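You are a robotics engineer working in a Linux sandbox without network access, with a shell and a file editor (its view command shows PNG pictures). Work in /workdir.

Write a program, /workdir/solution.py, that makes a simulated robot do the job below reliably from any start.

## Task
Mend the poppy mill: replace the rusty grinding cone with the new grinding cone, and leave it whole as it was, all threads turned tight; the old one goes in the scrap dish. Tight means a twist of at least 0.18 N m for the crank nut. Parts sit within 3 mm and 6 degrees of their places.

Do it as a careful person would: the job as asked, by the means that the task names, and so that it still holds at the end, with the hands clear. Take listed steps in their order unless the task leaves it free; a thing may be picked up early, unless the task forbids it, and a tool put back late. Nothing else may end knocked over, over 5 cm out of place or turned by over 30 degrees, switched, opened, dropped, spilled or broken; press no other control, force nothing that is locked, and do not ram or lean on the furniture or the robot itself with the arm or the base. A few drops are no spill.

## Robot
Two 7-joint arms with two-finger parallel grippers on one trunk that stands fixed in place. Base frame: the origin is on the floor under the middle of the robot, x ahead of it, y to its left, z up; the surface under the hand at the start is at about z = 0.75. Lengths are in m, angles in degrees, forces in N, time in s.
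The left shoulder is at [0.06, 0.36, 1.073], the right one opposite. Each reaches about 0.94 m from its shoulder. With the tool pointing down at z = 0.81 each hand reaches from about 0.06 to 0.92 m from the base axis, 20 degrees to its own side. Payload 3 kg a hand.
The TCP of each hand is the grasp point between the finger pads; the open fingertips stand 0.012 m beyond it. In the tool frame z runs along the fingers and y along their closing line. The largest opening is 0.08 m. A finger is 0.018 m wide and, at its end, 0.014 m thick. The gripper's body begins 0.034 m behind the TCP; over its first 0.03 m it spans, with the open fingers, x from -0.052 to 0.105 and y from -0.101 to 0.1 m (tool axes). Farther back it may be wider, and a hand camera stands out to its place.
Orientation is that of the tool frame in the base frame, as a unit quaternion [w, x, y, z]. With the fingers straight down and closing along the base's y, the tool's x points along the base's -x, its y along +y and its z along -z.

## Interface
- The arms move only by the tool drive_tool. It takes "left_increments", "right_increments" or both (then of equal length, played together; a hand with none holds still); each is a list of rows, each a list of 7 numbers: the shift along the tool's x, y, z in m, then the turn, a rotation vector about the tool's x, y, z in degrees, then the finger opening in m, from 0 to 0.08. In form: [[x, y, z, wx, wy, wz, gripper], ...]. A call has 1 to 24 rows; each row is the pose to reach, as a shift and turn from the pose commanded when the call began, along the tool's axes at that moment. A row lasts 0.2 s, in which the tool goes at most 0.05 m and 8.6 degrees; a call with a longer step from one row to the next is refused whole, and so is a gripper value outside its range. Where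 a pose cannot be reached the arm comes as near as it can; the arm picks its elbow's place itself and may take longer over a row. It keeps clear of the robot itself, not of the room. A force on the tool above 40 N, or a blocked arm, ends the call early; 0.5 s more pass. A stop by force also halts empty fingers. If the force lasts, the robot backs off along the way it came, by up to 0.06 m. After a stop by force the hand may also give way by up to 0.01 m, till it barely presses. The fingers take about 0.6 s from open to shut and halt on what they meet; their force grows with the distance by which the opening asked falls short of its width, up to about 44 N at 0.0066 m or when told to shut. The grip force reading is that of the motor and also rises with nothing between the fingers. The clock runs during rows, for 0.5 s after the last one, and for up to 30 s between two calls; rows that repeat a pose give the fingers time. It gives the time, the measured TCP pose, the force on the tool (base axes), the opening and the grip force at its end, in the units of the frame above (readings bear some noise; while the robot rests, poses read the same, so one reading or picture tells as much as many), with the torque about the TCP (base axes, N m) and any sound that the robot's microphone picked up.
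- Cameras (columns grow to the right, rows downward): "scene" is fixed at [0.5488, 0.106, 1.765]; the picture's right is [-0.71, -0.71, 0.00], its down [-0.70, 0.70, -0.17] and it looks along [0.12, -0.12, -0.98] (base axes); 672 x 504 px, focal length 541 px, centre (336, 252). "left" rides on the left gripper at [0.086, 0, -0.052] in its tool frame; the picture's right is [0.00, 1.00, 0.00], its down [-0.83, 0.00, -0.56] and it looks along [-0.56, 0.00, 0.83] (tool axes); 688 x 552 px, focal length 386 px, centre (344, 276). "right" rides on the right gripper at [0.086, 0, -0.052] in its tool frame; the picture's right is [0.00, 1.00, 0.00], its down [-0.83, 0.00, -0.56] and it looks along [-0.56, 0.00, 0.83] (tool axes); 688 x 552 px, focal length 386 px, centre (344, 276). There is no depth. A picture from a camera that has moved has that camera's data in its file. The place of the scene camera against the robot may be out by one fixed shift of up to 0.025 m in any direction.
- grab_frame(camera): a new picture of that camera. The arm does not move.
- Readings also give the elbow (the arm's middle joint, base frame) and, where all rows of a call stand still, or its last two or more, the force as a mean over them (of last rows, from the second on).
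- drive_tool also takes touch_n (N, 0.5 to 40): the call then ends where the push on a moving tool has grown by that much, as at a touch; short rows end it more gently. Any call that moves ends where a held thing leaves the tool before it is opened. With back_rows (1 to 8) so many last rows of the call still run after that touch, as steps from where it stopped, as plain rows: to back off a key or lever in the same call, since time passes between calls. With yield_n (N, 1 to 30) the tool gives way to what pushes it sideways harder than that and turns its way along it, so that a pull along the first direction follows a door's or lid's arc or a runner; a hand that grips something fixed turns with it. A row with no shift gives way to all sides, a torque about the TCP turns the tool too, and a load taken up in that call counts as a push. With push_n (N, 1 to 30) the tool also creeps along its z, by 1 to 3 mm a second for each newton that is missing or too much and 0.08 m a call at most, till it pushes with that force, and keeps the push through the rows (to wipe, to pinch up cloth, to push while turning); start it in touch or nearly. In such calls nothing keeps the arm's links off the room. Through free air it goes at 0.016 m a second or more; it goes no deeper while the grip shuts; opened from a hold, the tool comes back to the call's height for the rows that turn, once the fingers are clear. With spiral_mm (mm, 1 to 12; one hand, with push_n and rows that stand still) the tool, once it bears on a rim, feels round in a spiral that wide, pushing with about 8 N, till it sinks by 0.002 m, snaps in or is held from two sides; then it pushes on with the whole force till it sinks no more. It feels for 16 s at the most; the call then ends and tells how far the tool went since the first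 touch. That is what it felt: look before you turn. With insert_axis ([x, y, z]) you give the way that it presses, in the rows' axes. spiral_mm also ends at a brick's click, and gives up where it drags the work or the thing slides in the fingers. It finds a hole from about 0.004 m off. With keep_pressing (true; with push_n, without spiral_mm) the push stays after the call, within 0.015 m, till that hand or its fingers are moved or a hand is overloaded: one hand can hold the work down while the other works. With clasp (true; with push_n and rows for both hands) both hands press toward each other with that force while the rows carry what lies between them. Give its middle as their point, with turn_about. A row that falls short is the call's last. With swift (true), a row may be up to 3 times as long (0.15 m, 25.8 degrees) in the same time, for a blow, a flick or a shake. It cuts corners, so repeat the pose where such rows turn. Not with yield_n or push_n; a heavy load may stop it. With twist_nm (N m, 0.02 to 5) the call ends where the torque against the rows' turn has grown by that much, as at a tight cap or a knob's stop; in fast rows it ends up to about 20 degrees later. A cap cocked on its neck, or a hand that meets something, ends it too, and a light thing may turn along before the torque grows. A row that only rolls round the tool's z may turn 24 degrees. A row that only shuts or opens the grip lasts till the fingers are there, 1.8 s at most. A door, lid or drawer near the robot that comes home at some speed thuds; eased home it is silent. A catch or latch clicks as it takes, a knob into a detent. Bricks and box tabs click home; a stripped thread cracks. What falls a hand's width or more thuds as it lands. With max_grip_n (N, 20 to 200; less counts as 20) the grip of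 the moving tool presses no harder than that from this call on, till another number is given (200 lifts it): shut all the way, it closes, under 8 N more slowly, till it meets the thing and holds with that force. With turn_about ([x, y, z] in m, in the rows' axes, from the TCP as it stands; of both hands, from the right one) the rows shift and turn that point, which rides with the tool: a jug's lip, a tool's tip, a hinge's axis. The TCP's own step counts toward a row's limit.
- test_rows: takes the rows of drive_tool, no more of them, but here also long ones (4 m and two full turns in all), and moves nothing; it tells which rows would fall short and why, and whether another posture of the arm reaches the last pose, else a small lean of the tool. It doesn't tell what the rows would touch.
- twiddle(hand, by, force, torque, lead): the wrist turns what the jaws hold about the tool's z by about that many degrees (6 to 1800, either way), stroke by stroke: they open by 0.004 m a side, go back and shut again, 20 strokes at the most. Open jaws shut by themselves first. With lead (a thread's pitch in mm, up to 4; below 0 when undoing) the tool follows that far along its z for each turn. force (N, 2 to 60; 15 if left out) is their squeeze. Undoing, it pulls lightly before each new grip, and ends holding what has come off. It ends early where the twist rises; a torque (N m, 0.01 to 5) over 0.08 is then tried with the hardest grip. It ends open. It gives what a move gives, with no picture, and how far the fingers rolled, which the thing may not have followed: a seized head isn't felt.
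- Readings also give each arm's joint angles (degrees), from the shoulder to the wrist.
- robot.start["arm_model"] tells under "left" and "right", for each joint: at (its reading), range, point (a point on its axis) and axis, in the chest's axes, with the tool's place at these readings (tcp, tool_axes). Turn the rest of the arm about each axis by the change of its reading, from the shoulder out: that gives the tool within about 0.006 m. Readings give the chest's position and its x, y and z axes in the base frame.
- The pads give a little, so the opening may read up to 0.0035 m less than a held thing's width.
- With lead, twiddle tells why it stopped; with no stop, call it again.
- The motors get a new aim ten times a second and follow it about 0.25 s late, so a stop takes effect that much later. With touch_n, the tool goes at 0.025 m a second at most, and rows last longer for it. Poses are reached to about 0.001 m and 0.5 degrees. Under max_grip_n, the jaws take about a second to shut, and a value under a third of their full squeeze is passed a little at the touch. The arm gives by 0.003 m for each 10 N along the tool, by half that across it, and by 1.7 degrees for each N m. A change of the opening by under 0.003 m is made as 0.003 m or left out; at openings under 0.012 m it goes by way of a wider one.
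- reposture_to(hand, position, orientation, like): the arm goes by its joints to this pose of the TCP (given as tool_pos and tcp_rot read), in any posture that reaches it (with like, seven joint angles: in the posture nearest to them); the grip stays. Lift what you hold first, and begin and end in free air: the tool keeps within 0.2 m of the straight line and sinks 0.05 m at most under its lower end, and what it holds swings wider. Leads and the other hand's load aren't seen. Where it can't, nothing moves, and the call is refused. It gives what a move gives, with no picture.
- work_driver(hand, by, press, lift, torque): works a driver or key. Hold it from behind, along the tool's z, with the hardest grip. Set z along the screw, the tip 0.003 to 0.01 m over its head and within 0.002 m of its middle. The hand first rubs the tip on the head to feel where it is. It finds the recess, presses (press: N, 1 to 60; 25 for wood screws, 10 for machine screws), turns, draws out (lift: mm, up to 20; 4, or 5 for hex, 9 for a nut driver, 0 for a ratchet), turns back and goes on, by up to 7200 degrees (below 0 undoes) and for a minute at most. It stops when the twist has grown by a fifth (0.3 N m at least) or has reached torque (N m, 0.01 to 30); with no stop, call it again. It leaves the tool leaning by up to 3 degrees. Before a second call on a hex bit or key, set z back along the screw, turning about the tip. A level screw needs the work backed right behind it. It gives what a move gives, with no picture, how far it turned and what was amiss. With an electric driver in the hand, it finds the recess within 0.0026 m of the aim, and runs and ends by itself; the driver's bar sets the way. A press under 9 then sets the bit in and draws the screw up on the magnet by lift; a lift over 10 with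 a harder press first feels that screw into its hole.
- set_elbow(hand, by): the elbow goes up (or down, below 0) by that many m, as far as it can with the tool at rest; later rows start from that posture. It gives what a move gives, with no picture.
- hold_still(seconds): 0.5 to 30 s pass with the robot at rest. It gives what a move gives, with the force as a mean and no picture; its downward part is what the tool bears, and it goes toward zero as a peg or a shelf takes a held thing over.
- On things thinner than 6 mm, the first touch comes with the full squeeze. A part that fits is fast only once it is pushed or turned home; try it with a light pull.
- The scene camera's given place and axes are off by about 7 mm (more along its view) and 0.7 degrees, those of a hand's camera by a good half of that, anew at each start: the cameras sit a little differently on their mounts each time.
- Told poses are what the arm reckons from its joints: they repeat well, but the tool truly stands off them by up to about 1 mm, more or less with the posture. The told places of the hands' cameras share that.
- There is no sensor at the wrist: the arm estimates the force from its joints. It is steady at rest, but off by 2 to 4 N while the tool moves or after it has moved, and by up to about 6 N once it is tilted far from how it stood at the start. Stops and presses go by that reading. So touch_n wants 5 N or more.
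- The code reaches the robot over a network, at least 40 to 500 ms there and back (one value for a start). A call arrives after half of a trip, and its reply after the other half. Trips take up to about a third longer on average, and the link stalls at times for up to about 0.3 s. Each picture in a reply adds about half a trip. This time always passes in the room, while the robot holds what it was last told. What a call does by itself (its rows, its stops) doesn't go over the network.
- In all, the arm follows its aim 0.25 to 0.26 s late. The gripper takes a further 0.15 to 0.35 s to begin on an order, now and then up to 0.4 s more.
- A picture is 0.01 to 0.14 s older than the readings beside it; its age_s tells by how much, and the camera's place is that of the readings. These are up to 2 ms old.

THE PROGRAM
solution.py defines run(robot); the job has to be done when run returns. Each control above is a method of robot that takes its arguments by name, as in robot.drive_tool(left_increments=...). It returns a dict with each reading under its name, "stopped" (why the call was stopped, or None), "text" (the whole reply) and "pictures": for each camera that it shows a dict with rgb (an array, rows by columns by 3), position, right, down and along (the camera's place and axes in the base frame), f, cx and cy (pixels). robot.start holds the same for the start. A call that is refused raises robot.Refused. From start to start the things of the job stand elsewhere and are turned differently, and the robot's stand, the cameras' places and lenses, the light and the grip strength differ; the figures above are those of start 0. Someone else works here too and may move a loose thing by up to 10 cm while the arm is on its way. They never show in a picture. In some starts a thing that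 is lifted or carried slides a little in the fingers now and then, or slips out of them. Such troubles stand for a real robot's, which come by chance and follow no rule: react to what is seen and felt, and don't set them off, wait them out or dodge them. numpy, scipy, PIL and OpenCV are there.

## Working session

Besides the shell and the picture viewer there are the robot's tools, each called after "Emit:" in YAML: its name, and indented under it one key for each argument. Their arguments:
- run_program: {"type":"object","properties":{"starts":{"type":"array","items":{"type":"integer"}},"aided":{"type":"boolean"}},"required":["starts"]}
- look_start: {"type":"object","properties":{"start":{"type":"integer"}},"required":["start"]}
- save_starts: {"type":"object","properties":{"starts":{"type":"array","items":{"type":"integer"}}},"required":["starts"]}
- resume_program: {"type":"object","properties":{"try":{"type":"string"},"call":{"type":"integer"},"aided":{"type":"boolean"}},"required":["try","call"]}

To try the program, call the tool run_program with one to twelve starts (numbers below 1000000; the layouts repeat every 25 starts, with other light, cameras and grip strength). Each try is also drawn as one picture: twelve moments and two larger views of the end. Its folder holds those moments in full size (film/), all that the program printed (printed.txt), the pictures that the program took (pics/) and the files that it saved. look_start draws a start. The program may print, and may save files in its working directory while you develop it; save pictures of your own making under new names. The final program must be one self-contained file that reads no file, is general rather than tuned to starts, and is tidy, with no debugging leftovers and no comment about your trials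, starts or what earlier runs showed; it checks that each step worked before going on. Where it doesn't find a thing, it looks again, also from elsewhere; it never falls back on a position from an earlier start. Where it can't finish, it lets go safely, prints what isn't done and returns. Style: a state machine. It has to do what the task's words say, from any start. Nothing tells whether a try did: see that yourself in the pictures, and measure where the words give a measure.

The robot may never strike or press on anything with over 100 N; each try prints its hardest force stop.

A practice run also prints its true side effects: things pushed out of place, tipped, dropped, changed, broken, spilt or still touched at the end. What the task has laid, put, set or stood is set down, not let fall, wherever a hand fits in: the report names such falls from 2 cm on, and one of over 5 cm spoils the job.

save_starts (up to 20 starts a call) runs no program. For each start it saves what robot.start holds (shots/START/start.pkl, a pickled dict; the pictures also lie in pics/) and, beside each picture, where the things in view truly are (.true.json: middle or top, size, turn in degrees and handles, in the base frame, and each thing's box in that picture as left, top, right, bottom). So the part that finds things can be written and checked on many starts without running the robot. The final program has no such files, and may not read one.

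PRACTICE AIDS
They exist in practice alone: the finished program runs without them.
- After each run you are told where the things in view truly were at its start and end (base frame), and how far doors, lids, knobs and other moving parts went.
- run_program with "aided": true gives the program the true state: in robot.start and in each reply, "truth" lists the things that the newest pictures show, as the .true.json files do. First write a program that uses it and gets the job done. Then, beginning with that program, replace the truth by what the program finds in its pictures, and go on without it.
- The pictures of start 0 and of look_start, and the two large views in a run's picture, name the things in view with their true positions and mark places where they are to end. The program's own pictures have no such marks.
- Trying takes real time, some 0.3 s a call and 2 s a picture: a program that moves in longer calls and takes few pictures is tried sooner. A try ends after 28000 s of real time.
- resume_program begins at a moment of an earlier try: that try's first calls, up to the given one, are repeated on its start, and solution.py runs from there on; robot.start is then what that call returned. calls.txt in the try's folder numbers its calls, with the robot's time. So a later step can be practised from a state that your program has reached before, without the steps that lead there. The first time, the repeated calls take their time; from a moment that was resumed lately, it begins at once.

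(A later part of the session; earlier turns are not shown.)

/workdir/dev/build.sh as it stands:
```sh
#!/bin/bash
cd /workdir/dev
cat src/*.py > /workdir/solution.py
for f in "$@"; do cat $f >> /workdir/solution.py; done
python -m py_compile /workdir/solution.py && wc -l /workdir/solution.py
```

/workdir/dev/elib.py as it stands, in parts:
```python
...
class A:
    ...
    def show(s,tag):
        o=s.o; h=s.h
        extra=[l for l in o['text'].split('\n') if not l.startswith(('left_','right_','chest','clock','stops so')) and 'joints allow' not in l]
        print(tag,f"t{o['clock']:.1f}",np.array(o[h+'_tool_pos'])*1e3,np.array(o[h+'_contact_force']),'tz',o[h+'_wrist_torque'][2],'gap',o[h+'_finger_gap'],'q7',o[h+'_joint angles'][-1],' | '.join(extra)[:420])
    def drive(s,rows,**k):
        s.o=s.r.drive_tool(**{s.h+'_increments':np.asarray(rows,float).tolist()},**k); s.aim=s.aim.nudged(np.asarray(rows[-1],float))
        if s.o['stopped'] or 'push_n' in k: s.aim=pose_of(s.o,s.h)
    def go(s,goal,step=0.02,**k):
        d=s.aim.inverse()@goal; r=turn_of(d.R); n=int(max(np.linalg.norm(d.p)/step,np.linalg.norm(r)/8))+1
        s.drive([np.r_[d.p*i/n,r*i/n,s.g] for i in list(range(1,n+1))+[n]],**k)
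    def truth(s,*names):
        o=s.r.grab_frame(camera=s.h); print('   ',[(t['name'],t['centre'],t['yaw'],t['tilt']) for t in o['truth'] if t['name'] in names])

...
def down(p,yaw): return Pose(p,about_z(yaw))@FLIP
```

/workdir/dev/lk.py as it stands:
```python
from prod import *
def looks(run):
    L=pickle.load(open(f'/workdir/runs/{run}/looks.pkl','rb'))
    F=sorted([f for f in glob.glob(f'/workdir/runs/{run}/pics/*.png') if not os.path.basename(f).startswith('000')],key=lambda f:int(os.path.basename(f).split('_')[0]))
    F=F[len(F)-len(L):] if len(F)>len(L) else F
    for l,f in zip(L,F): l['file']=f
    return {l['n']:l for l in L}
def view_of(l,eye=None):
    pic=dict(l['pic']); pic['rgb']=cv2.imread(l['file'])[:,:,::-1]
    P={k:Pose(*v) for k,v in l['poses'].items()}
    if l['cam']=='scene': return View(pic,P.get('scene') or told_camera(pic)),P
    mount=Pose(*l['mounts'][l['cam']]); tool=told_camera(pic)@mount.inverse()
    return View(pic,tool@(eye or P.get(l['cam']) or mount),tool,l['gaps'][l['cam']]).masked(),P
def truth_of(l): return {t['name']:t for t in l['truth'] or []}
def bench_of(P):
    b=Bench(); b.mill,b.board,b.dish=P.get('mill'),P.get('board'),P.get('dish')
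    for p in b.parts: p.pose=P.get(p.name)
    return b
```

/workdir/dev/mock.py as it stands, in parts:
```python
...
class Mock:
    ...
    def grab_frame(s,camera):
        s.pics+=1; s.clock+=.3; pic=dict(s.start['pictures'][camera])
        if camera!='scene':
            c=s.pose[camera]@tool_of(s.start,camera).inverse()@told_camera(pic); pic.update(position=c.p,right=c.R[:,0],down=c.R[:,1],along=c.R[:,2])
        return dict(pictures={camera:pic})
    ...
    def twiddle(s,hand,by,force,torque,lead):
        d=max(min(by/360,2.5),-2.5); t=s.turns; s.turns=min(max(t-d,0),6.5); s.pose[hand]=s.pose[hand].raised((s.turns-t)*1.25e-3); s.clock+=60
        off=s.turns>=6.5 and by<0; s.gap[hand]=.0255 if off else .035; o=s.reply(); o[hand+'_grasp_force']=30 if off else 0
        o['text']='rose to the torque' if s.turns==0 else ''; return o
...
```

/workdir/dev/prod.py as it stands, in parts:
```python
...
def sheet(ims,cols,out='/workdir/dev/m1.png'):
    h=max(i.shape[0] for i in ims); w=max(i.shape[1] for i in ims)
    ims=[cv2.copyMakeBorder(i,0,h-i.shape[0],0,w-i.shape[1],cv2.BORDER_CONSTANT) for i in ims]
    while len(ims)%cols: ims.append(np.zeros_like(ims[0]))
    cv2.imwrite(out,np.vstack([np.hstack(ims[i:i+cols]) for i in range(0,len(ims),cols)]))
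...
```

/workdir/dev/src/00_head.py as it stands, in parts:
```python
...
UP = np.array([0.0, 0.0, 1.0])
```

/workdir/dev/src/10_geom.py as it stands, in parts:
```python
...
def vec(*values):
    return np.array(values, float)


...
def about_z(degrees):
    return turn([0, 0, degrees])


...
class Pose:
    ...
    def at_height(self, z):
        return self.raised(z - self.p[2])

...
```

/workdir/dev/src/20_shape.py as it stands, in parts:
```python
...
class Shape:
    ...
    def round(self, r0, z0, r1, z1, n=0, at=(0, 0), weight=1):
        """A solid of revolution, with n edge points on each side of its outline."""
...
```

Emit:
run_program:
  starts: [0,1,8,11]
  aided: true

```text
start 0: the program ran to its end; ended at 614 s after 164 calls; force stops 0; side effects: none; picture: runs/017_start0/film.png
truly, at the start (base frame, m): grinding cone middle [0.633, -0.185, 0.784], turned 134.0 degrees; bearing bridge middle [0.765, 0.02, 0.871], turned -90.0 degrees; mill crank middle [0.765, -0.022, 0.897], turned -90.0 degrees; crank nut middle [0.765, 0.02, 0.898], turned -90.0 degrees; rusty grinding cone middle [0.765, 0.02, 0.844], turned -90.0 degrees; dish top [0.71, 0.225, 0.766], turned -90.0 degrees; scrap dish middle [0.71, 0.225, 0.771], turned -90.0 degrees; poppy mill middle [0.765, 0.02, 0.832], turned -90.0 degrees
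truly, at the end (base frame, m): grinding cone middle [0.765, 0.019, 0.844], turned 147.0 degrees; bearing bridge middle [0.765, 0.02, 0.871], turned -90.0 degrees; mill crank middle [0.778, -0.02, 0.897], turned -72.0 degrees; crank nut middle [0.765, 0.02, 0.898], turned -119.0 degrees; rusty grinding cone middle [0.709, 0.227, 0.788], turned -90.0 degrees; dish top [0.71, 0.225, 0.766], turned -90.0 degrees
The mill is mended and the rusty cone lies in the scrap dish.
calls 164 clock 614

start 1: the program ran to its end; ended at 764 s after 211 calls; force stops 0; side effects: none; picture: runs/017_start1/film.png
truly, at the start (base frame, m): grinding cone middle [0.695, -0.246, 0.784], turned -116.0 degrees; bearing bridge middle [0.765, -0.08, 0.871], turned -90.0 degrees; mill crank middle [0.765, -0.122, 0.897], turned -90.0 degrees; crank nut middle [0.765, -0.08, 0.898], turned -90.0 degrees; rusty grinding cone middle [0.765, -0.08, 0.844], turned -90.0 degrees; dish top [0.71, 0.125, 0.766], turned -90.0 degrees; scrap dish middle [0.71, 0.125, 0.771], turned -90.0 degrees; poppy mill middle [0.765, -0.08, 0.832], turned -90.0 degrees; mill work board middle [0.795, -0.08, 0.756], turned -90.0 degrees
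truly, at the end (base frame, m): grinding cone middle [0.765, -0.081, 0.844], turned -117.0 degrees; bearing bridge middle [0.766, -0.08, 0.871], turned 90.0 degrees; mill crank middle [0.765, -0.121, 0.897], turned -90.0 degrees; crank nut middle [0.765, -0.08, 0.898], turned 65.0 degrees; rusty grinding cone middle [0.699, 0.116, 0.788], turned -90.0 degrees; dish top [0.71, 0.125, 0.766], turned -90.0 degrees
The bearing bridge slipped out of the fingers.
The crank slipped out of the fingers.
The crank slipped out of the fingers.
The mill is mended and the rusty cone lies in the scrap dish.
calls 211 clock 764

start 8: the program ran to its end; ended at 678 s after 184 calls; force stops 0; side effects: none; picture: runs/017_start8/film.png
truly, at the start (base frame, m): grinding cone middle [0.785, -0.051, 0.784], turned -112.0 degrees; bearing bridge middle [0.815, 0.12, 0.871], turned -90.0 degrees; mill crank middle [0.815, 0.079, 0.897], turned -90.0 degrees; crank nut middle [0.815, 0.12, 0.898], turned -90.0 degrees; rusty grinding cone middle [0.815, 0.12, 0.844], turned -90.0 degrees; dish top [0.76, 0.325, 0.766], turned -90.0 degrees; scrap dish middle [0.76, 0.325, 0.771], turned -90.0 degrees
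truly, at the end (base frame, m): grinding cone middle [0.815, 0.12, 0.844], turned -112.0 degrees; bearing bridge middle [0.816, 0.12, 0.871], turned -90.0 degrees; mill crank middle [0.815, 0.079, 0.897], turned -89.0 degrees; crank nut middle [0.815, 0.12, 0.898], turned -114.0 degrees; rusty grinding cone middle [0.757, 0.325, 0.788], turned -98.0 degrees; dish top [0.76, 0.325, 0.766], turned -90.0 degrees
The mill is mended and the rusty cone lies in the scrap dish.
calls 184 clock 678

start 11: the program ran to its end; ended at 608 s after 167 calls; force stops 0; side effects: none; picture: runs/017_start11/film.png
truly, at the start (base frame, m): grinding cone middle [0.651, -0.26, 0.784], turned -70.0 degrees; bearing bridge middle [0.765, -0.08, 0.871], turned -90.0 degrees; mill crank middle [0.765, -0.122, 0.897], turned -90.0 degrees; crank nut middle [0.765, -0.08, 0.898], turned -90.0 degrees; rusty grinding cone middle [0.765, -0.08, 0.844], turned -90.0 degrees; dish top [0.71, 0.125, 0.766], turned -90.0 degrees; scrap dish middle [0.71, 0.125, 0.771], turned -90.0 degrees; poppy mill middle [0.765, -0.08, 0.832], turned -90.0 degrees
truly, at the end (base frame, m): grinding cone middle [0.765, -0.081, 0.844], turned -61.0 degrees; bearing bridge middle [0.765, -0.08, 0.871], turned -90.0 degrees; mill crank middle [0.765, -0.122, 0.897], turned -90.0 degrees; crank nut middle [0.765, -0.08, 0.898], turned 64.0 degrees; rusty grinding cone middle [0.699, 0.116, 0.788], turned -90.0 degrees; dish top [0.71, 0.125, 0.766], turned -90.0 degrees
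The mill is mended and the rusty cone lies in the scrap dish.
calls 167 clock 608
```

```bash
cd /workdir/runs; for s in 0 1 8 11; do echo == $s; grep -n "STATE fit crank nut" 017_start$s/log.txt | tail -1 | cut -d: -f1 | xargs -I{} tail -n +{} 017_start$s/log.txt | cut -c1-420; done
```

```text
== 0
[145 416] STATE fit crank nut
[146 418]    l 4r [   0.3   -0.4 -145. ] [0. 0. 0.] g0  -> [575.3  38.4 928.8] f[ 0.5  0.4 -0.5] tz0.0 gap25.5 gf43.7 q [12, 21, 20, 114, -10, 47, -36]  
[147 420]    l 5r [-68.4 177.7  -0.6] [-0.  -0.4 -7.5] g0  -> [765.1  18.1 928.6] f[-1.4  0.7 -0.9] tz-0.06 gap25.5 gf44.1 q [18, 56, 15, 54, -12, 71, -37]  
[148 421]    l 2r [0.  0.  5.3] [ 0. -0.  0.] g0  -> [765.2  18.5 923.4] f[-1.8  0.2 -1.4] tz-0.09 gap25.5 gf43.2 q [18, 56, 14, 54, -12, 71, -37]  
[149 421]   measure_hold crank nut q0.88 was [ 1.2 -0.  13.4] now [ 1.5 -0.  13.2] t0.6 [764.3  20.2 910. ] y170.5 t0.4 ERR [-0.7  1.1 -0. ] true [765.  19. 918.] y-1.0 t0 (0.2s)
[149 421]   follow_mill q0.96 [764.8  19.7 761.6] y-89.6 t0.0 was [764.7  19.7 761.5] y-89.6 t0.0 true [0.765, 0.02, 0.832] (0.1s)
[150 422]    l 2r [-0.6  0.2  0.4] [ 0.1 -0.3  0. ] g0  -> [765.6  17.9 922.6] f[-2.2  0.5 -0.6] tz0.0 gap25.5 gf43.6 q [18, 56, 15, 55, -12, 70, -37]  
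[151 424]    l 5r [ 0.1  0.  12.3] [-0. -0.  0.] g0 {'touch_n': 6} -> [765.5  17.9 915.6] f[-2.6  0.8 -0.4] tz-0.04 gap25.5 gf43.8 q [18, 56, 15, 56, -12, 69, -37] row 5: TOUCH 
[152 430]    l 2r [0. 0. 0.] [0. 0. 0.] g0 {'push_n': 5, 'spiral_mm': 3, 'insert_axis': [0.009595068981328838, 0.003684793392865019, 0.999947177079317]} -> [764.9  19.1 911.5] f[-2.4  0.8  0.6] tz0.05 gap25.5 gf43.8 q [18, 56, 14, 56, -13, 68, -37] row 2: it sank and bears again, or is held from two sides ['the left tool went since the first touch: [-0.0006, 0.0009, -0.0041]']
[153 431]    l 1r [0. 0. 0.] [0. 0. 0.] g37  -> [764.9  19.  911.5] f[-2.2  0.   0.2] tz0.06 gap37.2 gf0.0 q [18, 56, 14, 56, -13, 68, -37]  
[154 433]    l 4r [ -0.3   0.1 -45. ] [0. 0. 0.] g37  -> [765.6  18.5 956. ] f[-0.7 -1.4  0.8] tz-0.2 gap37.2 gf0.1 q [18, 54, 14, 53, -12, 74, -37]  
[155 433]   recognise_on_spindle crank nut q0.86 [764.9  19.7 897.3] y-89.6 t0.8 ERR [-0.1 -0.4 -0.7] true [765.  20. 906.] y-1.0 t0 col[11.2  9.5  7.4] (0.1s)
[155 433] STATE screw crank nut
[156 434]    l 1r [ 0.7  0.  15.2] [0.1 0.3 0. ] g40  -> [765.   19.3 941. ] f[-0.6  0.6  1.1] tz0.04 gap40.3 gf0.0 q [18, 55, 14, 54, -12, 73, -37]  
[157 437]    l 8r [ 0.  0. 30.] [ 0.  0. -0.] g40 {'touch_n': 10} -> [765.3  19.3 910.8] f[-1.2  0.  -1.6] tz0.1 gap40.3 gf0.0 q [18, 57, 14, 55, -13, 70, -37]  
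[158 503]    TW {'hand': 'left', 'by': 1800, 'force': 25, 'torque': 0.28, 'lead': 1.25} -> [764.2  19.8 907.7] f[ 0.5  0.1 -1.3] gap39.5 gf0.0 q7 -191.4 ['fingers rolled: 1060.0', 'strokes: 7']
[159 568]    TW {'hand': 'left', 'by': 1737, 'force': 25, 'torque': 0.28, 'lead': 1.25} -> [764.4  19.3 907.2] f[-0.3  0.1 -1. ] gap40.7 gf0.0 q7 -191.7 ['fingers rolled: 900.0', 'strokes: 6']
[160 607]    TW {'hand': 'left', 'by': 1593, 'force': 25, 'torque': 0.28, 'lead': 1.25} -> [764.   18.7 906.6] f[-1.2 -1.1 -1.5] gap39.5 gf0.0 q7 -108.8 ['fingers rolled: 326.0', 'strokes: 4', 'stopped: the twist at the wrist rose to the torque asked for']
[161 608]    l 3r [  0.   0. -45.] [0. 0. 0.] g40  -> [763.   19.  951.7] f[-2.  -1.1 -0.9] tz0.03 gap39.5 gf0.0 q [15, 54, 20, 57, -17, 71, -109]  
[162 608]   recognise_on_spindle crank nut q0.64 [764.6  19.7 890. ] y-89.6 t0.8 ERR [-0.3 -0.2  0. ] true [765.  20. 898.] y-119.0 t0 col[66.  59.9 51.5] (0.0s)
[162 608] STATE inspect crank nut
[163 610]    l 1r [  0.3   0.5 -30.4] [ 0.  0. -0.] g40  -> [763.7  19.7 981.6] f[-0.9 -1.5 -1.7] tz-0.04 gap39.5 gf0.1 q [15, 53, 20, 54, -17, 75, -110]  
[164 614]    l 18r [  -8.5 -569.3 -108.2] [   1.     1.  -141.5] g40  -> [ 400.7  461.4 1079.3] f[-0.7 -0.5 -2.7] tz-0.02 gap39.5 gf0.1 q [-19, -35, 2, 151, 1, 64, -18]  
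[164 614] END crank nut [764.6  19.7 890. ] y-89.6 t0.8
[164 614] END crank [764.9  19.6 876.2] y-89.4 t0.6
[164 614] END bearing bridge [764.8  19.7 866.6] y-89.3 t0.1
[164 614] END rusty grinding cone [707.9 226.6 766.2] y-89.6 t0.1
[164 614] END new grinding cone [764.6  19.6 822.4] y-89.6 t0.2
== 1
[191 565] STATE fit crank nut
[192 567]    r 4r [  -0.1    0.  -145. ] [0. 0. 0.] g0  -> [ 576.6 -100.2  928.9] f[-1.2  0.5 -1.1] tz0.03 gap27.0 gf44.9 q [5, 17, 22, 120, -9, 44, -13]  
[193 569]    r 5r [-147.8 -119.7    0.1] [ 0.1 -0.3  4.4] g0  -> [766.4 -79.  928.4] f[-0.6 -0.4  0.2] tz0.16 gap27.0 gf45.1 q [11, 48, 16, 68, -13, 64, -13]  
[194 570]    r 2r [0.  0.  6.2] [ 0.  0. -0.] g0  -> [766.2 -79.7 922.5] f[-0.8 -0.5  2.1] tz0.2 gap27.0 gf45.3 q [11, 49, 16, 69, -13, 64, -13]  
[195 570]   measure_hold crank nut q0.80 was [ 0.6  0.  13.2] now [ 0.7  0.  13.2] t0.6 [766.  -80.2 909.4] y70.5 t0.3 ERR [-0.  -1.3  0.4] true [766. -79. 917.] y180.0 t0 (0.2s)
[195 570]   follow_mill q0.93 [765.2 -80.3 762.2] y-89.7 t0.0 was [765.5 -79.9 761.9] y-89.8 t0.0 true [0.765, -0.08, 0.832] (0.1s)
[196 572]    r 2r [ 0.5  0.5 -0.8] [ 0.1 -0.2 -0.1] g0  -> [766.2 -79.6 923.8] f[-1.5 -0.1  1.9] tz0.12 gap27.0 gf44.8 q [11, 49, 16, 69, -13, 64, -13]  
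[197 574]    r 5r [ 0.1  0.1 13. ] [-0.  0.  0.] g0 {'touch_n': 6} -> [765.8 -79.8 915.1] f[-1.2  1.2 -0.2] tz0.23 gap27.0 gf45.1 q [11, 49, 16, 69, -13, 63, -13] row 5: TOUCH 
[198 578]    r 2r [0. 0. 0.] [0. 0. 0.] g0 {'push_n': 5, 'spiral_mm': 3, 'insert_axis': [0.009274951778959463, 0.003989242845871653, 0.9999490293065012]} -> [765.  -80.7 911.4] f[-1.4  1.3  0.5] tz0.2 gap27.0 gf44.9 q [11, 49, 16, 70, -13, 62, -13] row 2: it sank and bears again, or is held from two sides ['the right tool went since the first touch: [-0.0009, -0.0007, -0.0038]']
[199 580]    r 1r [0. 0. 0.] [0. 0. 0.] g37  -> [764.9 -80.7 911.3] f[-2.1  1.   0.3] tz0.16 gap36.9 gf0.0 q [11, 49, 16, 70, -13, 62, -13]  
[200 581]    r 4r [ -0.6  -0.  -45. ] [0. 0. 0.] g37  -> [765.1 -80.6 956.6] f[-0.5 -0.3  0.8] tz0.05 gap36.9 gf0.0 q [11, 46, 16, 68, -12, 67, -14]  
[201 581]   recognise_on_spindle crank nut q0.89 [765.5 -80.1 897.9] y-89.8 t0.8 ERR [ 0.6 -0.2 -0.1] true [765. -80. 906.] y-180.0 t0 col[13.5 12.7 10.1] (0.1s)
[201 581] STATE screw crank nut
[202 583]    r 1r [-0.7  0.2 14.5] [-0.   0.7 -0. ] g40  -> [765.5 -79.6 942.5] f[-2.4 -0.6  0.5] tz0.21 gap40.0 gf0.1 q [12, 48, 16, 67, -13, 67, -14]  
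[203 586]    r 8r [ 0.  0. 30.] [ 0. -0. -0.] g40 {'touch_n': 10} -> [765.3 -80.  912. ] f[-1.   0.6  1.6] tz0.26 gap40.0 gf0.2 q [12, 50, 15, 68, -13, 64, -13]  
[204 652]    TW {'hand': 'right', 'by': 1800, 'force': 25, 'torque': 0.28, 'lead': 1.25} -> [764.8 -79.7 908.4] f[-1.4 -0.3  1.5] gap42.4 gf0.1 q7 97.6 ['fingers rolled: 1020.0', 'strokes: 7']
[205 716]    TW {'hand': 'right', 'by': 1800, 'force': 25, 'torque': 0.28, 'lead': 1.25} -> [765.  -80.6 905.8] f[-0.6  1.3  0. ] gap42.6 gf0.0 q7 107.4 ['fingers rolled: 910.0', 'strokes: 6']
[206 755]    TW {'hand': 'right', 'by': 1076, 'force': 25, 'torque': 0.28, 'lead': 1.25} -> [765.4 -80.7 904.8] f[-0.8  0.6  0.8] gap40.6 gf0.1 q7 66.6 ['fingers rolled: 327.0', 'strokes: 4', 'stopped: the twist at the wrist rose to the torque asked for']
[207 756]    r 3r [  0.  -0. -45.] [0. 0. 0.] g40  -> [765.7 -81.  949.7] f[-0.6  0.3 -0.3] tz0.08 gap40.6 gf0.0 q [25, 47, -6, 66, 4, 67, 67]  
[208 756]   recognise_on_spindle crank nut q0.96 [765.1 -79.7 890.1] y-89.8 t0.6 ERR [0.  0.3 0.1] true [765. -80. 898.] y65.0 t0 col[16.3 14.4 11.2] (0.1s)
[208 756] STATE inspect crank nut
[209 758]    r 1r [  0.   -0.1 -32.2] [ 0. -0.  0.] g40  -> [765.7 -81.1 981.5] f[-0.9 -0.1 -0.6] tz0.17 gap40.6 gf0.0 q [25, 45, -6, 64, 4, 71, 67]  
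[210 762]    r 12r [ -29.4 -526.5  -95.7] [ -0.2  -0.1 -47.1] g40  -> [ 401.1 -460.1 1080.5] f[-2.4  0.9  0.6] tz0.06 gap40.6 gf0.1 q [8, -38, -22, 150, -14, 66, -4]  
[211 764] END crank nut [765.1 -79.7 890.1] y-89.8 t0.6
[211 764] END crank [765.8 -80.1 875.6] y-89.9 t0.5
[211 764] END bearing bridge [765.9 -79.8 867. ] y-90.3 t0.2
[211 764] END rusty grinding cone [699.8 116.4 766.3] y-89.9 t0.4
[211 764] END new grinding cone [765.5 -80.5 822.4] y-89.8 t0.7
== 8
[165 479] STATE fit crank nut
[166 482]    l 4r [   0.2   -0.4 -145. ] [-0. -0. -0.] g0  -> [621.1 138.4 927.5] f[ 1.4  0.6 -0.1] tz0.0 gap26.9 gf39.2 q [6, 20, 17, 115, -8, 46, -18]  
[167 484]    l 5r [-151.3  121.9   -0.5] [-0.2 -0.2 -3.8] g0  -> [815.  118.4 928.3] f[-0.4  0.1 -0.7] tz-0.14 gap26.9 gf38.8 q [12, 60, 12, 47, -11, 74, -20]  
[168 485]    l 2r [ 0.  -0.   6.7] [-0.  0.  0.] g0  -> [815.  118.  920.6] f[0.1 0.8 0.7] tz0.24 gap26.9 gf39.1 q [12, 60, 12, 48, -11, 73, -20]  
[169 485]   measure_hold crank nut q0.84 was [ 1.5 -0.  12.5] now [ 1.1 -0.  12.7] t0.3 [814.1 119.1 907.8] y170.3 t0.4 ERR [-0.9  1.  -0.2] true [815. 118. 916.] y5.0 t0 (0.2s)
[169 485]   follow_mill q0.96 [814.9 120.1 761. ] y-89.8 t0.0 was [814.7 120.  760.9] y-89.7 t0.0 true [0.815, 0.12, 0.832] (0.1s)
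[170 487]    l 2r [ 0.1  1.3 -1.2] [ 0.1 -0.2  0.1] g0  -> [816.  118.6 922. ] f[ 0.   0.4 -0.2] tz0.02 gap26.9 gf38.2 q [12, 60, 12, 47, -11, 74, -20]  
[171 489]    l 5r [ 0.1  0.  13.4] [-0. -0. -0.] g0 {'touch_n': 6} -> [815.6 119.4 913. ] f[0.4 0.3 0.4] tz0.07 gap26.9 gf39.7 q [12, 60, 12, 49, -11, 72, -20] row 5: TOUCH 
[172 493]    l 2r [0. 0. 0.] [0. 0. 0.] g0 {'push_n': 5, 'spiral_mm': 3, 'insert_axis': [0.004617861319585474, 0.000329865594979832, 0.9999892832153361]} -> [815.1 119.6 910.3] f[ 2.2  0.4 -0.1] tz0.07 gap27.3 gf38.9 q [12, 60, 12, 49, -11, 72, -20] row 2: it sank and bears again, or is held from two sides ['the left tool went since the first touch: [-0.0007, 0.0005, -0.0037]']
[173 494]    l 1r [0. 0. 0.] [0. 0. 0.] g37  -> [815.1 119.7 910.3] f[0.6 0.8 0.2] tz0.07 gap37.1 gf0.1 q [12, 60, 12, 49, -11, 72, -20]  
[174 496]    l 4r [ -0.1   0.  -45. ] [0. 0. 0.] g37  -> [815.  119.7 955.6] f[ 0.6  0.  -0.6] tz-0.01 gap37.1 gf0.1 q [12, 58, 12, 46, -10, 77, -20]  
[175 496]   recognise_on_spindle crank nut q0.95 [814.7 120.1 897. ] y-89.7 t0.5 ERR [-0.2  0.1 -1. ] true [815. 120. 906.] y4.0 t0 col[16.2 14.3 11.5] (0.1s)
[175 496] STATE screw crank nut
[176 498]    l 1r [ 0.6  0.  14.3] [0.  0.1 0. ] g40  -> [814.2 120.1 941.3] f[-0.1  0.5 -0.1] tz-0.09 gap40.3 gf0.2 q [12, 58, 12, 48, -10, 75, -20]  
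[177 501]    l 8r [ 0.  0. 30.] [-0. -0.  0.] g40 {'touch_n': 10} -> [814.3 120.1 910.8] f[ 0.9  0.9 -0.3] tz0.2 gap40.3 gf0.1 q [12, 60, 12, 50, -10, 71, -20]  
[178 568]    TW {'hand': 'left', 'by': 1800, 'force': 25, 'torque': 0.28, 'lead': 1.25} -> [814.9 119.7 908.5] f[0.4 0.  0. ] gap42.3 gf0.1 q7 -195.6 ['fingers rolled: 1080.0', 'strokes: 7']
[179 632]    TW {'hand': 'left', 'by': 1800, 'force': 25, 'torque': 0.28, 'lead': 1.25} -> [814.6 120.  906.6] f[1.3 1.1 0.5] gap43.0 gf0.0 q7 -186.6 ['fingers rolled: 890.0', 'strokes: 6']
[180 670]    TW {'hand': 'left', 'by': 1608, 'force': 25, 'torque': 0.28, 'lead': 1.25} -> [814.7 120.  906.3] f[ 1.4 -0.3  0.5] gap42.3 gf0.0 q7 -114.0 ['fingers rolled: 326.0', 'strokes: 4', 'stopped: the twist at the wrist rose to the torque asked for']
[181 671]    l 3r [ -0.   0. -45.] [0. 0. 0.] g40  -> [815.4 120.6 951. ] f[ 0.6  2.1 -0.3] tz0.17 gap39.5 gf0.1 q [10, 60, 17, 44, -14, 78, -114]  
[182 671]   recognise_on_spindle crank nut q0.68 [814.7 120.2 889.3] y-89.7 t0.4 ERR [-0.3  0.2 -0.7] true [815. 120. 898.] y-114.0 t0 col[47.7 43.7 37.1] (0.1s)
[182 671] STATE inspect crank nut
[183 673]    l 1r [ -2.5  -3.5 -30.7] [ 0. -0. -0.] g40  -> [811.2 122.2 981.5] f[ 1.1  0.9 -0.5] tz0.09 gap39.5 gf0.0 q [10, 57, 18, 44, -14, 80, -114]  
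[184 678]    l 18r [ -65.7 -528.6  -97.6] [  -1.2    0.6 -136.3] g40  -> [ 401.4  461.6 1079.8] f[ 1.   1.1 -0.1] tz0.03 gap39.5 gf0.1 q [-19, -35, 2, 151, 1, 64, -18]  
[184 678] END crank nut [814.7 120.2 889.3] y-89.7 t0.4
[184 678] END crank [815.  120.  875.4] y-89.4 t0.2
[184 678] END bearing bridge [814.7 119.9 866. ] y-89.5 t0.3
[184 678] END rusty grinding cone [756.8 324.9 764.9] y-90.0 t0.3
[184 678] END new grinding cone [814.5 119.9 821.4] y-89.7 t0.2
== 11
[147 412] STATE fit crank nut
[148 414]    r 4r [   1.    -0.1 -145. ] [ 0.  0. -0.] g0  -> [575.7 -98.3 928.4] f[-1.4 -0.5 -1.7] tz-0.05 gap27.1 gf38.1 q [12, 16, 15, 120, -6, 45, -14]  
[149 416]    r 5r [-146.8 -120.4   -0.9] [-0.2 -0.7  5.2] g0  -> [764.9 -79.7 928.9] f[-2.1 -0.9 -0.3] tz0.03 gap27.1 gf37.7 q [15, 48, 10, 69, -9, 64, -14]  
[150 417]    r 2r [ 0.  -0.   5.4] [ 0. -0. -0.] g0  -> [764.6 -79.8 923.6] f[-0.9 -0.7 -0.5] tz-0.04 gap27.1 gf37.9 q [15, 48, 10, 69, -9, 64, -14]  
[151 417]   measure_hold crank nut q0.79 was [ 0.5 -0.1 13.5] now [ 0.9 -0.  13.3] t0.4 [764.  -79.9 910.1] y59.7 t0.2 ERR [0.  0.1 1.1] true [764. -80. 917.] y179.0 t0 (0.2s)
[151 417]   follow_mill q0.96 [764.6 -79.6 762.5] y-89.9 t0.0 was [764.4 -79.8 762.4] y-90.1 t0.0 true [0.765, -0.08, 0.832] (0.1s)
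[152 419]    r 2r [-0.5 -0.2 -0.4] [ 0.  -0.1 -0.2] g0  -> [765.3 -79.2 924.4] f[-1.7 -0.9 -0.5] tz-0.1 gap27.1 gf38.0 q [15, 48, 10, 68, -9, 64, -14]  
[153 421]    r 5r [ 0.1 -0.  13. ] [ 0.  0. -0.] g0 {'touch_n': 6} -> [765.4 -79.3 915.1] f[-1.6 -0.5 -0.4] tz0.07 gap27.1 gf37.7 q [15, 49, 10, 69, -9, 63, -14] row 5: TOUCH 
[154 425]    r 2r [0. 0. 0.] [0. 0. 0.] g0 {'push_n': 5, 'spiral_mm': 3, 'insert_axis': [0.007447497734838497, -0.0018040358307790786, 0.9999706396850914]} -> [765.5 -79.4 912. ] f[-2.8 -1.3  0.4] tz0.02 gap27.0 gf38.4 q [15, 49, 10, 69, -9, 62, -14] row 2: it sank and bears again, or is held from two sides ['the right tool went since the first touch: [0.0, 0.0, 0.0]']
[155 426]    r 1r [0. 0. 0.] [0. 0. 0.] g37  -> [765.5 -79.3 912. ] f[-1.7 -1.  -0.2] tz0.03 gap37.0 gf0.1 q [15, 49, 10, 69, -9, 62, -14]  
[156 427]    r 4r [ -0.3  -0.1 -45. ] [0. 0. 0.] g37  -> [765.2 -79.  957.1] f[-1.8  0.  -0.6] tz0.01 gap37.0 gf0.0 q [15, 46, 11, 67, -8, 67, -14]  
[157 427]   recognise_on_spindle crank nut q0.93 [764.3 -80.  898.3] y-90.1 t0.4 ERR [-0.6  0.1  0.3] true [765. -80. 906.] y-180.0 t0 col[14.8 12.4  9.3] (0.1s)
[157 427] STATE screw crank nut
[158 429]    r 1r [ 1.2  0.4 14.7] [-0.2  0.4  0. ] g40  -> [764.7 -79.6 941.7] f[-1.7 -0.8 -0.8] tz-0.02 gap40.0 gf0.0 q [15, 47, 10, 67, -8, 66, -14]  
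[159 431]    r 8r [ 0.  0. 30.] [0. 0. 0.] g40 {'touch_n': 10} -> [764.7 -80.  912.4] f[-1.7 -1.9 -0.5] tz0.08 gap40.0 gf0.1 q [15, 49, 10, 69, -9, 63, -14]  
[160 497]    TW {'hand': 'right', 'by': 1800, 'force': 25, 'torque': 0.28, 'lead': 1.25} -> [764.9 -80.2 909.8] f[-1.2 -1.  -0.7] gap42.1 gf0.0 q7 107.1 ['fingers rolled: 1030.0', 'strokes: 7']
[161 562]    TW {'hand': 'right', 'by': 1800, 'force': 25, 'torque': 0.28, 'lead': 1.25} -> [765.  -79.8 906.6] f[-1.2 -0.1  0.4] gap42.6 gf0.1 q7 107.4 ['fingers rolled: 900.0', 'strokes: 6']
[162 601]    TW {'hand': 'right', 'by': 1174, 'force': 25, 'torque': 0.28, 'lead': 1.25} -> [765.  -79.8 904.9] f[-1.6 -0.8  0. ] gap39.6 gf0.1 q7 67.3 ['fingers rolled: 325.0', 'strokes: 4', 'stopped: the twist at the wrist rose to the torque asked for']
[163 602]    r 3r [  0.  -0. -45.] [0. 0. 0.] g40  -> [764.6 -80.5 950.6] f[-2.2 -1.3 -0.5] tz-0.11 gap39.6 gf0.1 q [26, 46, -6, 68, 5, 66, 67]  
[164 602]   recognise_on_spindle crank nut q0.94 [764.3 -79.8 890.9] y-90.1 t0.8 ERR [-0.6  0.2  0.9] true [765. -80. 898.] y64.0 t0 col[15.1 12.3  9. ] (0.1s)
[164 602] STATE inspect crank nut
[165 603]    r 1r [  0.1   0.5 -32.1] [0. 0. 0.] g40  -> [764.5 -80.2 981.5] f[-1.6 -0.8 -0.7] tz0.12 gap39.6 gf0.1 q [26, 44, -6, 66, 5, 69, 68]  
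[166 607]    r 12r [ -38.5 -523.5 -105.6] [  0.8   0.2 -48.1] g40  -> [ 400.2 -460.2 1078.7] f[-1.6 -0.3 -1.3] tz-0.1 gap39.6 gf0.1 q [7, -38, -22, 151, -14, 66, -4]  
[167 608] END crank nut [764.3 -79.8 890.9] y-90.1 t0.8
[167 608] END crank [764.2 -79.7 876. ] y-90.0 t0.4
[167 608] END bearing bridge [764.2 -79.7 867.9] y-90.2 t0.5
[167 608] END rusty grinding cone [697.6 116.4 766.9] y-89.9 t0.3
[167 608] END new grinding cone [764.4 -80.3 822.7] y-90.1 t0.4
```

```bash
cd /workdir/dev; python - <<'E'
from lk import *
L=looks('017_start0')
for n,l in L.items():
    if n>120:
        t=truth_of(l); print(n,l['state'],l['part'],[(k,t[k]['centre'],t[k]['yaw']) for k in ('mill crank','crank nut') if k in t])
E
grep -n "STATE fit crank$" ../runs/017_start0/log.txt | tail -1 | cut -d: -f1 | xargs -I{} tail -n +{} ../runs/017_start0/log.txt | head -18| cut -c1-330
```

```text
122 pick crank [('mill crank', [0.575, 0.179, 0.771], -90.0), ('crank nut', [0.576, 0.039, 0.758], -9.0)]
127 lift crank [('mill crank', [0.574, 0.179, 0.791], -89.0), ('crank nut', [0.576, 0.039, 0.758], -9.0)]
131 fit crank [('mill crank', [0.765, -0.021, 0.931], -90.0), ('crank nut', [0.576, 0.039, 0.758], -9.0)]
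137 fit crank [('mill crank', [0.765, -0.022, 0.897], -90.0), ('crank nut', [0.576, 0.039, 0.758], -9.0)]
140 pick crank nut [('mill crank', [0.765, -0.022, 0.897], -90.0), ('crank nut', [0.576, 0.039, 0.758], -9.0)]
145 lift crank nut [('mill crank', [0.765, -0.022, 0.897], -90.0), ('crank nut', [0.575, 0.039, 0.777], -9.0)]
149 fit crank nut [('mill crank', [0.765, -0.022, 0.897], -90.0), ('crank nut', [0.765, 0.019, 0.918], -1.0)]
155 fit crank nut [('mill crank', [0.765, -0.022, 0.897], -90.0), ('crank nut', [0.765, 0.02, 0.906], -1.0)]
162 screw crank nut [('mill crank', [0.778, -0.02, 0.897], -72.0), ('crank nut', [0.765, 0.02, 0.898], -119.0)]
[127 386] STATE fit crank
[128 388]    l 4r [  -0.9    1.3 -145. ] [-0. -0. -0.] g0  -> [573.9 219.8 928.9] f[-2.2  0.  -0.9] tz-0.06 gap21.3 gf43.9 q [-5, 9, 21, 130, -5, 40, -70]  
[129 391]    l 7r [-203.3  187.1    2.9] [0.5 0.4 0.4] g0  -> [764.4  20.  928.5] f[-1.2 -0.7 -1.2] tz-0.13 gap21.3 gf43.9 q [16, 56, 18, 55, -15, 71, -58]  
[130 392]    l 2r [-0.   0.   5.7] [-0. -0. -0.] g0  -> [764.6  20.3 922.7] f[-2.2 -0.6 -1.9] tz-0.07 gap21.3 gf43.6 q [16, 56, 18, 56, -15, 70, -58]  
[131 392]   measure_hold crank q0.86 was [-0.1 -0.  13.2] now [ 0.2 -0.1 13.1] t0.1 [764.1  20.5 909.6] y-89.5 t0.1 ERR [-0.5  0.1 -0.3] true [765. -21. 931.] y-90.0 t0 (0.3s)
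[131 392]   follow_mill q0.96 [764.7  19.6 761.5] y-89.6 t0.0 was [764.7  19.7 761.5] y-89.6 t0.0 true [0.765, 0.02, 0.832] (0.1s)
[132 394]    l 2r [-0.9  0.6  0.1] [-0.  -0.2 -0. ] g0  -> [765.7  19.1 922.8] f[-2.  -0.9 -1.5] tz0.01 gap21.3 gf44.1 q [16, 56, 18, 55, -15, 70, -58]  
[133 396]    l 12r [ 0.1 -0.  34.5] [-0. -0. -0.] g0 {'touch_n': 6} -> [765.4  19.3 901.8] f[-2.  -0.4 -0.5] tz0.11 gap21.3 gf43.9 q [16, 58, 17, 56, -16, 68, -58] row 9: TOUCH 
[134 401]    l 2r [0. 0. 0.] [0. 0. 0.] g0 {'push_n': 5, 'spiral_mm': 3, 'insert_axis': [0.002360580305006591, -0.0004946510429012398, 0.999997091486255]} -> [764.8  19.  888.8] f[-1.5  0.2  0.3] tz0.07 gap21.3 gf44.4 q [16, 58, 17, 57, -16, 66, -58] row 2: it sank and bears again, or is held from two sides ['the left tool went 
[135 402]    l 1r [0. 0. 0.] [0. 0. 0.] g32  -> [764.8  19.  888.8] f[-1.7  0.3 -0.6] tz0.07 gap32.3 gf0.0 q [16, 58, 17, 57, -16, 66, -58]  
[136 404]    l 4r [ -0.2   0.3 -45. ] [0. 0. 0.] g32  -> [764.7  18.6 933.8] f[-2.8 -0.3 -1.2] tz-0.03 gap32.3 gf0.0 q [16, 55, 18, 55, -15, 71, -58]  
[137 404]   recognise_on_spindle crank q0.93 [764.9  19.6 876.2] y-89.4 t0.6 ERR [ 0.1  0.  -0. ] true [765. -22. 897.] y-90.0 t0 col[47.2 38.7 27.1] (0.3s)
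[137 404] STATE pick crank nut
[138 406]    l 5r [  21.5 -189.1    3.8] [  0.4   0.4 -14.5] g32  -> [575.2  38.8 928.3] f[-0.8  0.5 -1.5] tz-0.1 gap32.3 gf0.0 q [13, 21, 20, 114, -10, 47, -36]  
[139 408]    l 5r [ -0.1   0.1 120. ] [ 0. -0.  0.] g47  -> [575.2  38.7 808.4] f[-1.3  1.4 -1.3] tz-0.03 gap47.5 gf0.1 q [16, 34, 16, 114, -16, 34, -32]  
[140 408]   recognise crank nut q0.94 [575.8  38.7 749.3] y163.1 t0.2 ERR [-0.2 -0.3 -0.7] true [576.  39. 758.] y-9.0 t0 col[10.5  9.1  7.3] (0.1s)
[141 410]    l 1r [-0.3  0.3 10.3] [0.1 0.  0. ] g47  -> [575.6  38.6 798.3] f[-2.3 -0.8 -0.7] tz0.1 gap47.5 gf0.1 q [16, 36, 16, 113, -16, 33, -32]  
[142 412]    l 9r [ 0.  0. 35.] [0. 0. 0.] g47 {'touch_n': 10} -> [575.4  38.5 763.7] f[-1.7 -1.   0.2] tz0.07 gap47.5 gf0.1 q [17, 40, 14, 112, -18, 30, -31]  
```

```bash
cd /workdir/runs/017_start0; ls film; tail -12 calls.txt | cut -c1-200; cd /workdir/dev; python - <<'E'
from lk import *
L=looks('017_start0')
F=sorted(glob.glob('/workdir/runs/017_start0/film/*.png'))
ims=[cv2.resize(cv2.imread(f),(560,420)) for f in F[-6:]]+[cv2.resize(cv2.imread(L[n]['file']),(560,420)) for n in (155,162)]
print(F[-6:]); sheet(ims,3)
E
```

```text
00_0s.png
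01_13s.png
02_94s.png
03_218s.png
04_243s.png
05_271s.png
06_304s.png
07_343s.png
08_381s.png
09_424s.png
10_568s.png
11_614s.png
153 431.1 s drive_tool
154 432.6 s drive_tool
155 432.8 s grab_frame
156 434.4 s drive_tool
157 436.7 s drive_tool
158 503.2 s twiddle
159 568.5 s twiddle
160 607.0 s twiddle
161 608.3 s drive_tool
162 608.5 s grab_frame
163 609.6 s drive_tool
164 613.9 s drive_tool
['/workdir/runs/017_start0/film/06_304s.png', '/workdir/runs/017_start0/film/07_343s.png', '/workdir/runs/017_start0/film/08_381s.png', '/workdir/runs/017_start0/film/09_424s.png', '/workdir/runs/017_start0/film/10_568s.png', '/workdir/runs/017_start0/film/11_614s.png']
```

View /workdir/dev/m1.png

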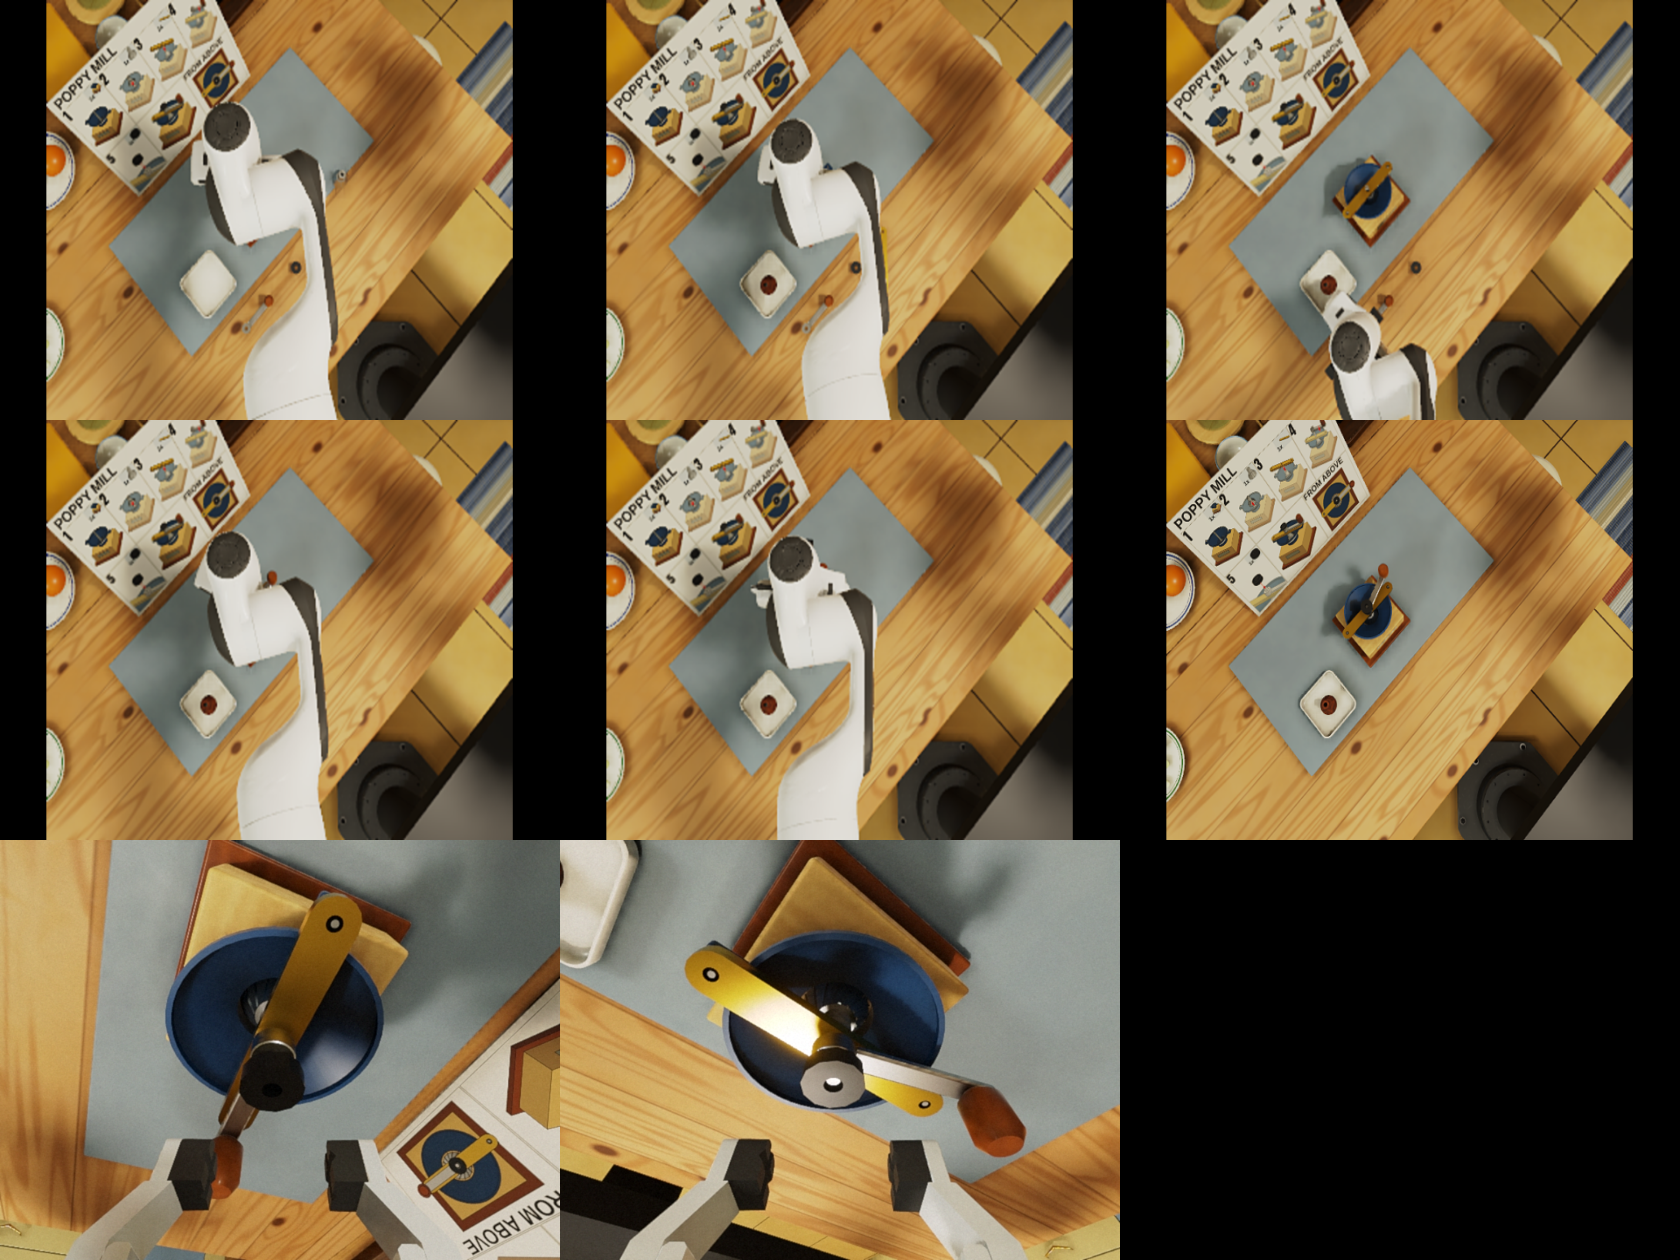

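```bash
cd /workdir/dev; grep -h "recognise_on_spindle crank q" ../runs/01[467]_*/log.txt | grep -o "true.*y[-0-9.]*" | awk '{print $NF}' | sort | uniq -c; cat > e11.py <<'E'


def run(robot):
    def tr(tag):
        o=robot.grab_frame(camera='left'); print(tag,[(t['name'][-5:],np.round(np.array(t['centre'])*1e3).astype(int).tolist(),t['yaw'],t['tilt']) for t in o['truth'] if t['name'] in('mill crank','crank nut','poppy mill')])
    tr('start')
    for by in (150,150,150,300,300,600,300):
        o=robot.twiddle(hand='left',by=by,force=25,torque=.28,lead=1.25)
        tr(f"{by} t{o['clock']:.0f} {o['left_tool_pos']} q{[round(q) for q in o['left_joint angles']]} gap {o['left_finger_gap']}")
E
./build.sh e11.py
```

```text
      1 y-78.0
     31 y-90.0
1584 /workdir/solution.py
```

Emit:
resume_program:
  try: "017_start0"
  call: 157
  aided: true

```text
start 0: the program ran to its end; ended at 620 s after 15 calls; force stops 0; side effects: none; picture: runs/018_start0/film.png
truly, at the start (base frame, m): grinding cone middle [0.633, -0.185, 0.784], turned 134.0 degrees; bearing bridge middle [0.765, 0.02, 0.871], turned -90.0 degrees; mill crank middle [0.765, -0.022, 0.897], turned -90.0 degrees; crank nut middle [0.765, 0.02, 0.898], turned -90.0 degrees; rusty grinding cone middle [0.765, 0.02, 0.844], turned -90.0 degrees; dish top [0.71, 0.225, 0.766], turned -90.0 degrees; scrap dish middle [0.71, 0.225, 0.771], turned -90.0 degrees; poppy mill middle [0.765, 0.02, 0.832], turned -90.0 degrees
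truly, at the end (base frame, m): grinding cone middle [0.765, 0.019, 0.844], turned 147.0 degrees; bearing bridge middle [0.765, 0.02, 0.871], turned -90.0 degrees; mill crank middle [0.756, -0.021, 0.897], turned -101.0 degrees; crank nut middle [0.765, 0.02, 0.899], turned -166.0 degrees; rusty grinding cone middle [0.709, 0.227, 0.788], turned -90.0 degrees; dish top [0.71, 0.225, 0.766], turned -90.0 degrees; poppy mill middle [0.765, 0.02, 0.832], turned -90.0 degrees; mill work board middle [0.795, 0.02, 0.756], turned -90.0 degrees; scrap dish middle [0.71, 0.225, 0.771], turned -90.0 degrees; mill leaflet middle [1.085, 0.02, 0.883], turned -90.0 degrees
start [('crank', [765, -22, 897], -90.0, 0), ('k nut', [765, 20, 906], -1.0, 0), (' mill', [765, 20, 832], -90.0, 0)]
150 t446 [0.7644, 0.0195, 0.9104] q[8, 60, 34, 55, -31, 72, -180] gap 0.0395 [('crank', [765, -22, 897], -90.0, 0), ('k nut', [765, 20, 905], -150.0, 0), (' mill', [765, 20, 832], -90.0, 0)]
150 t470 [0.7642, 0.0192, 0.9104] q[11, 59, 28, 56, -26, 70, -152] gap 0.0395 [('crank', [765, -22, 897], -90.0, 0), ('k nut', [765, 20, 905], 59.0, 0), (' mill', [765, 20, 832], -90.0, 0)]
150 t488 [0.7645, 0.0193, 0.9104] q[9, 60, 32, 56, -29, 71, -181] gap 0.0403 [('crank', [765, -22, 897], -90.0, 0), ('k nut', [765, 20, 904], -90.0, 0), (' mill', [765, 20, 832], -90.0, 0)]
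300 t518 [0.765, 0.0194, 0.9096] q[14, 57, 22, 56, -20, 69, -124] gap 0.0422 [('crank', [765, -22, 897], -90.0, 0), ('k nut', [765, 20, 903], -31.0, 0), (' mill', [765, 20, 832], -90.0, 0)]
300 t547 [0.7648, 0.0194, 0.9089] q[19, 56, 13, 57, -12, 67, -67] gap 0.0418 [('crank', [756, -21, 897], -101.0, 5), ('k nut', [765, 20, 902], 27.0, 0), (' mill', [765, 20, 832], -90.0, 0)]
600 t590 [0.7645, 0.0192, 0.9076] q[13, 56, 22, 59, -20, 67, -124] gap 0.0418 [('crank', [756, -21, 897], -101.0, 5), ('k nut', [765, 20, 900], 138.0, 0), (' mill', [765, 20, 832], -90.0, 0)]
300 t620 [0.7645, 0.019, 0.9072] q[18, 54, 13, 60, -12, 64, -68] gap 0.0403 [('crank', [756, -21, 897], -101.0, 3), ('k nut', [765, 20, 899], -166.0, 0), (' mill', [765, 20, 832], -90.0, 0)]
```

```bash
cd /workdir/dev; cat > e12.py <<'E'


def run(robot):
    a=A(robot,'left'); names=('mill crank','crank nut','poppy mill')
    m=vec(.7648,.0196,.908)
    def at(yaw,dz=0): return down(m+about_z(yaw)@vec(.082,0,0)+UP*dz,yaw)
    a.g=.04; a.go(a.aim.at_height(.96)); a.go(at(-72,.05),.03); a.show('over'); a.truth(*names)
    a.go(at(-72),.004,touch_n=10); a.show('down'); a.g=.0245; a.drive([[0]*6+[a.g]]); a.show('cage')
    for y in (-76,-80,-85,-90.5):
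        a.go(at(y),.002,touch_n=12); a.show(f'y{y}'); a.truth(*names)
    for y in (-85,-80,-90.5):
        a.go(at(y),.002,touch_n=12); a.show(f'y{y}'); a.truth(*names)
    a.g=.04; a.drive([[0]*6+[a.g]]); a.go(at(-90,.05)); a.truth(*names)
    a.go(down(m.copy()+UP*.04,-25)); a.go(down(m-UP*.004,-25),.004,touch_n=10); a.show('round nut')
    for by in (-60,200):
        a.o=robot.twiddle(hand='left',by=by,force=25,torque=.28 if by>0 else 1.0,lead=1.25*np.sign(by)); a.show(f'tw{by}'); a.truth(*names)
E
./build.sh elib.py e12.py
```

```text
1613 /workdir/solution.py
```

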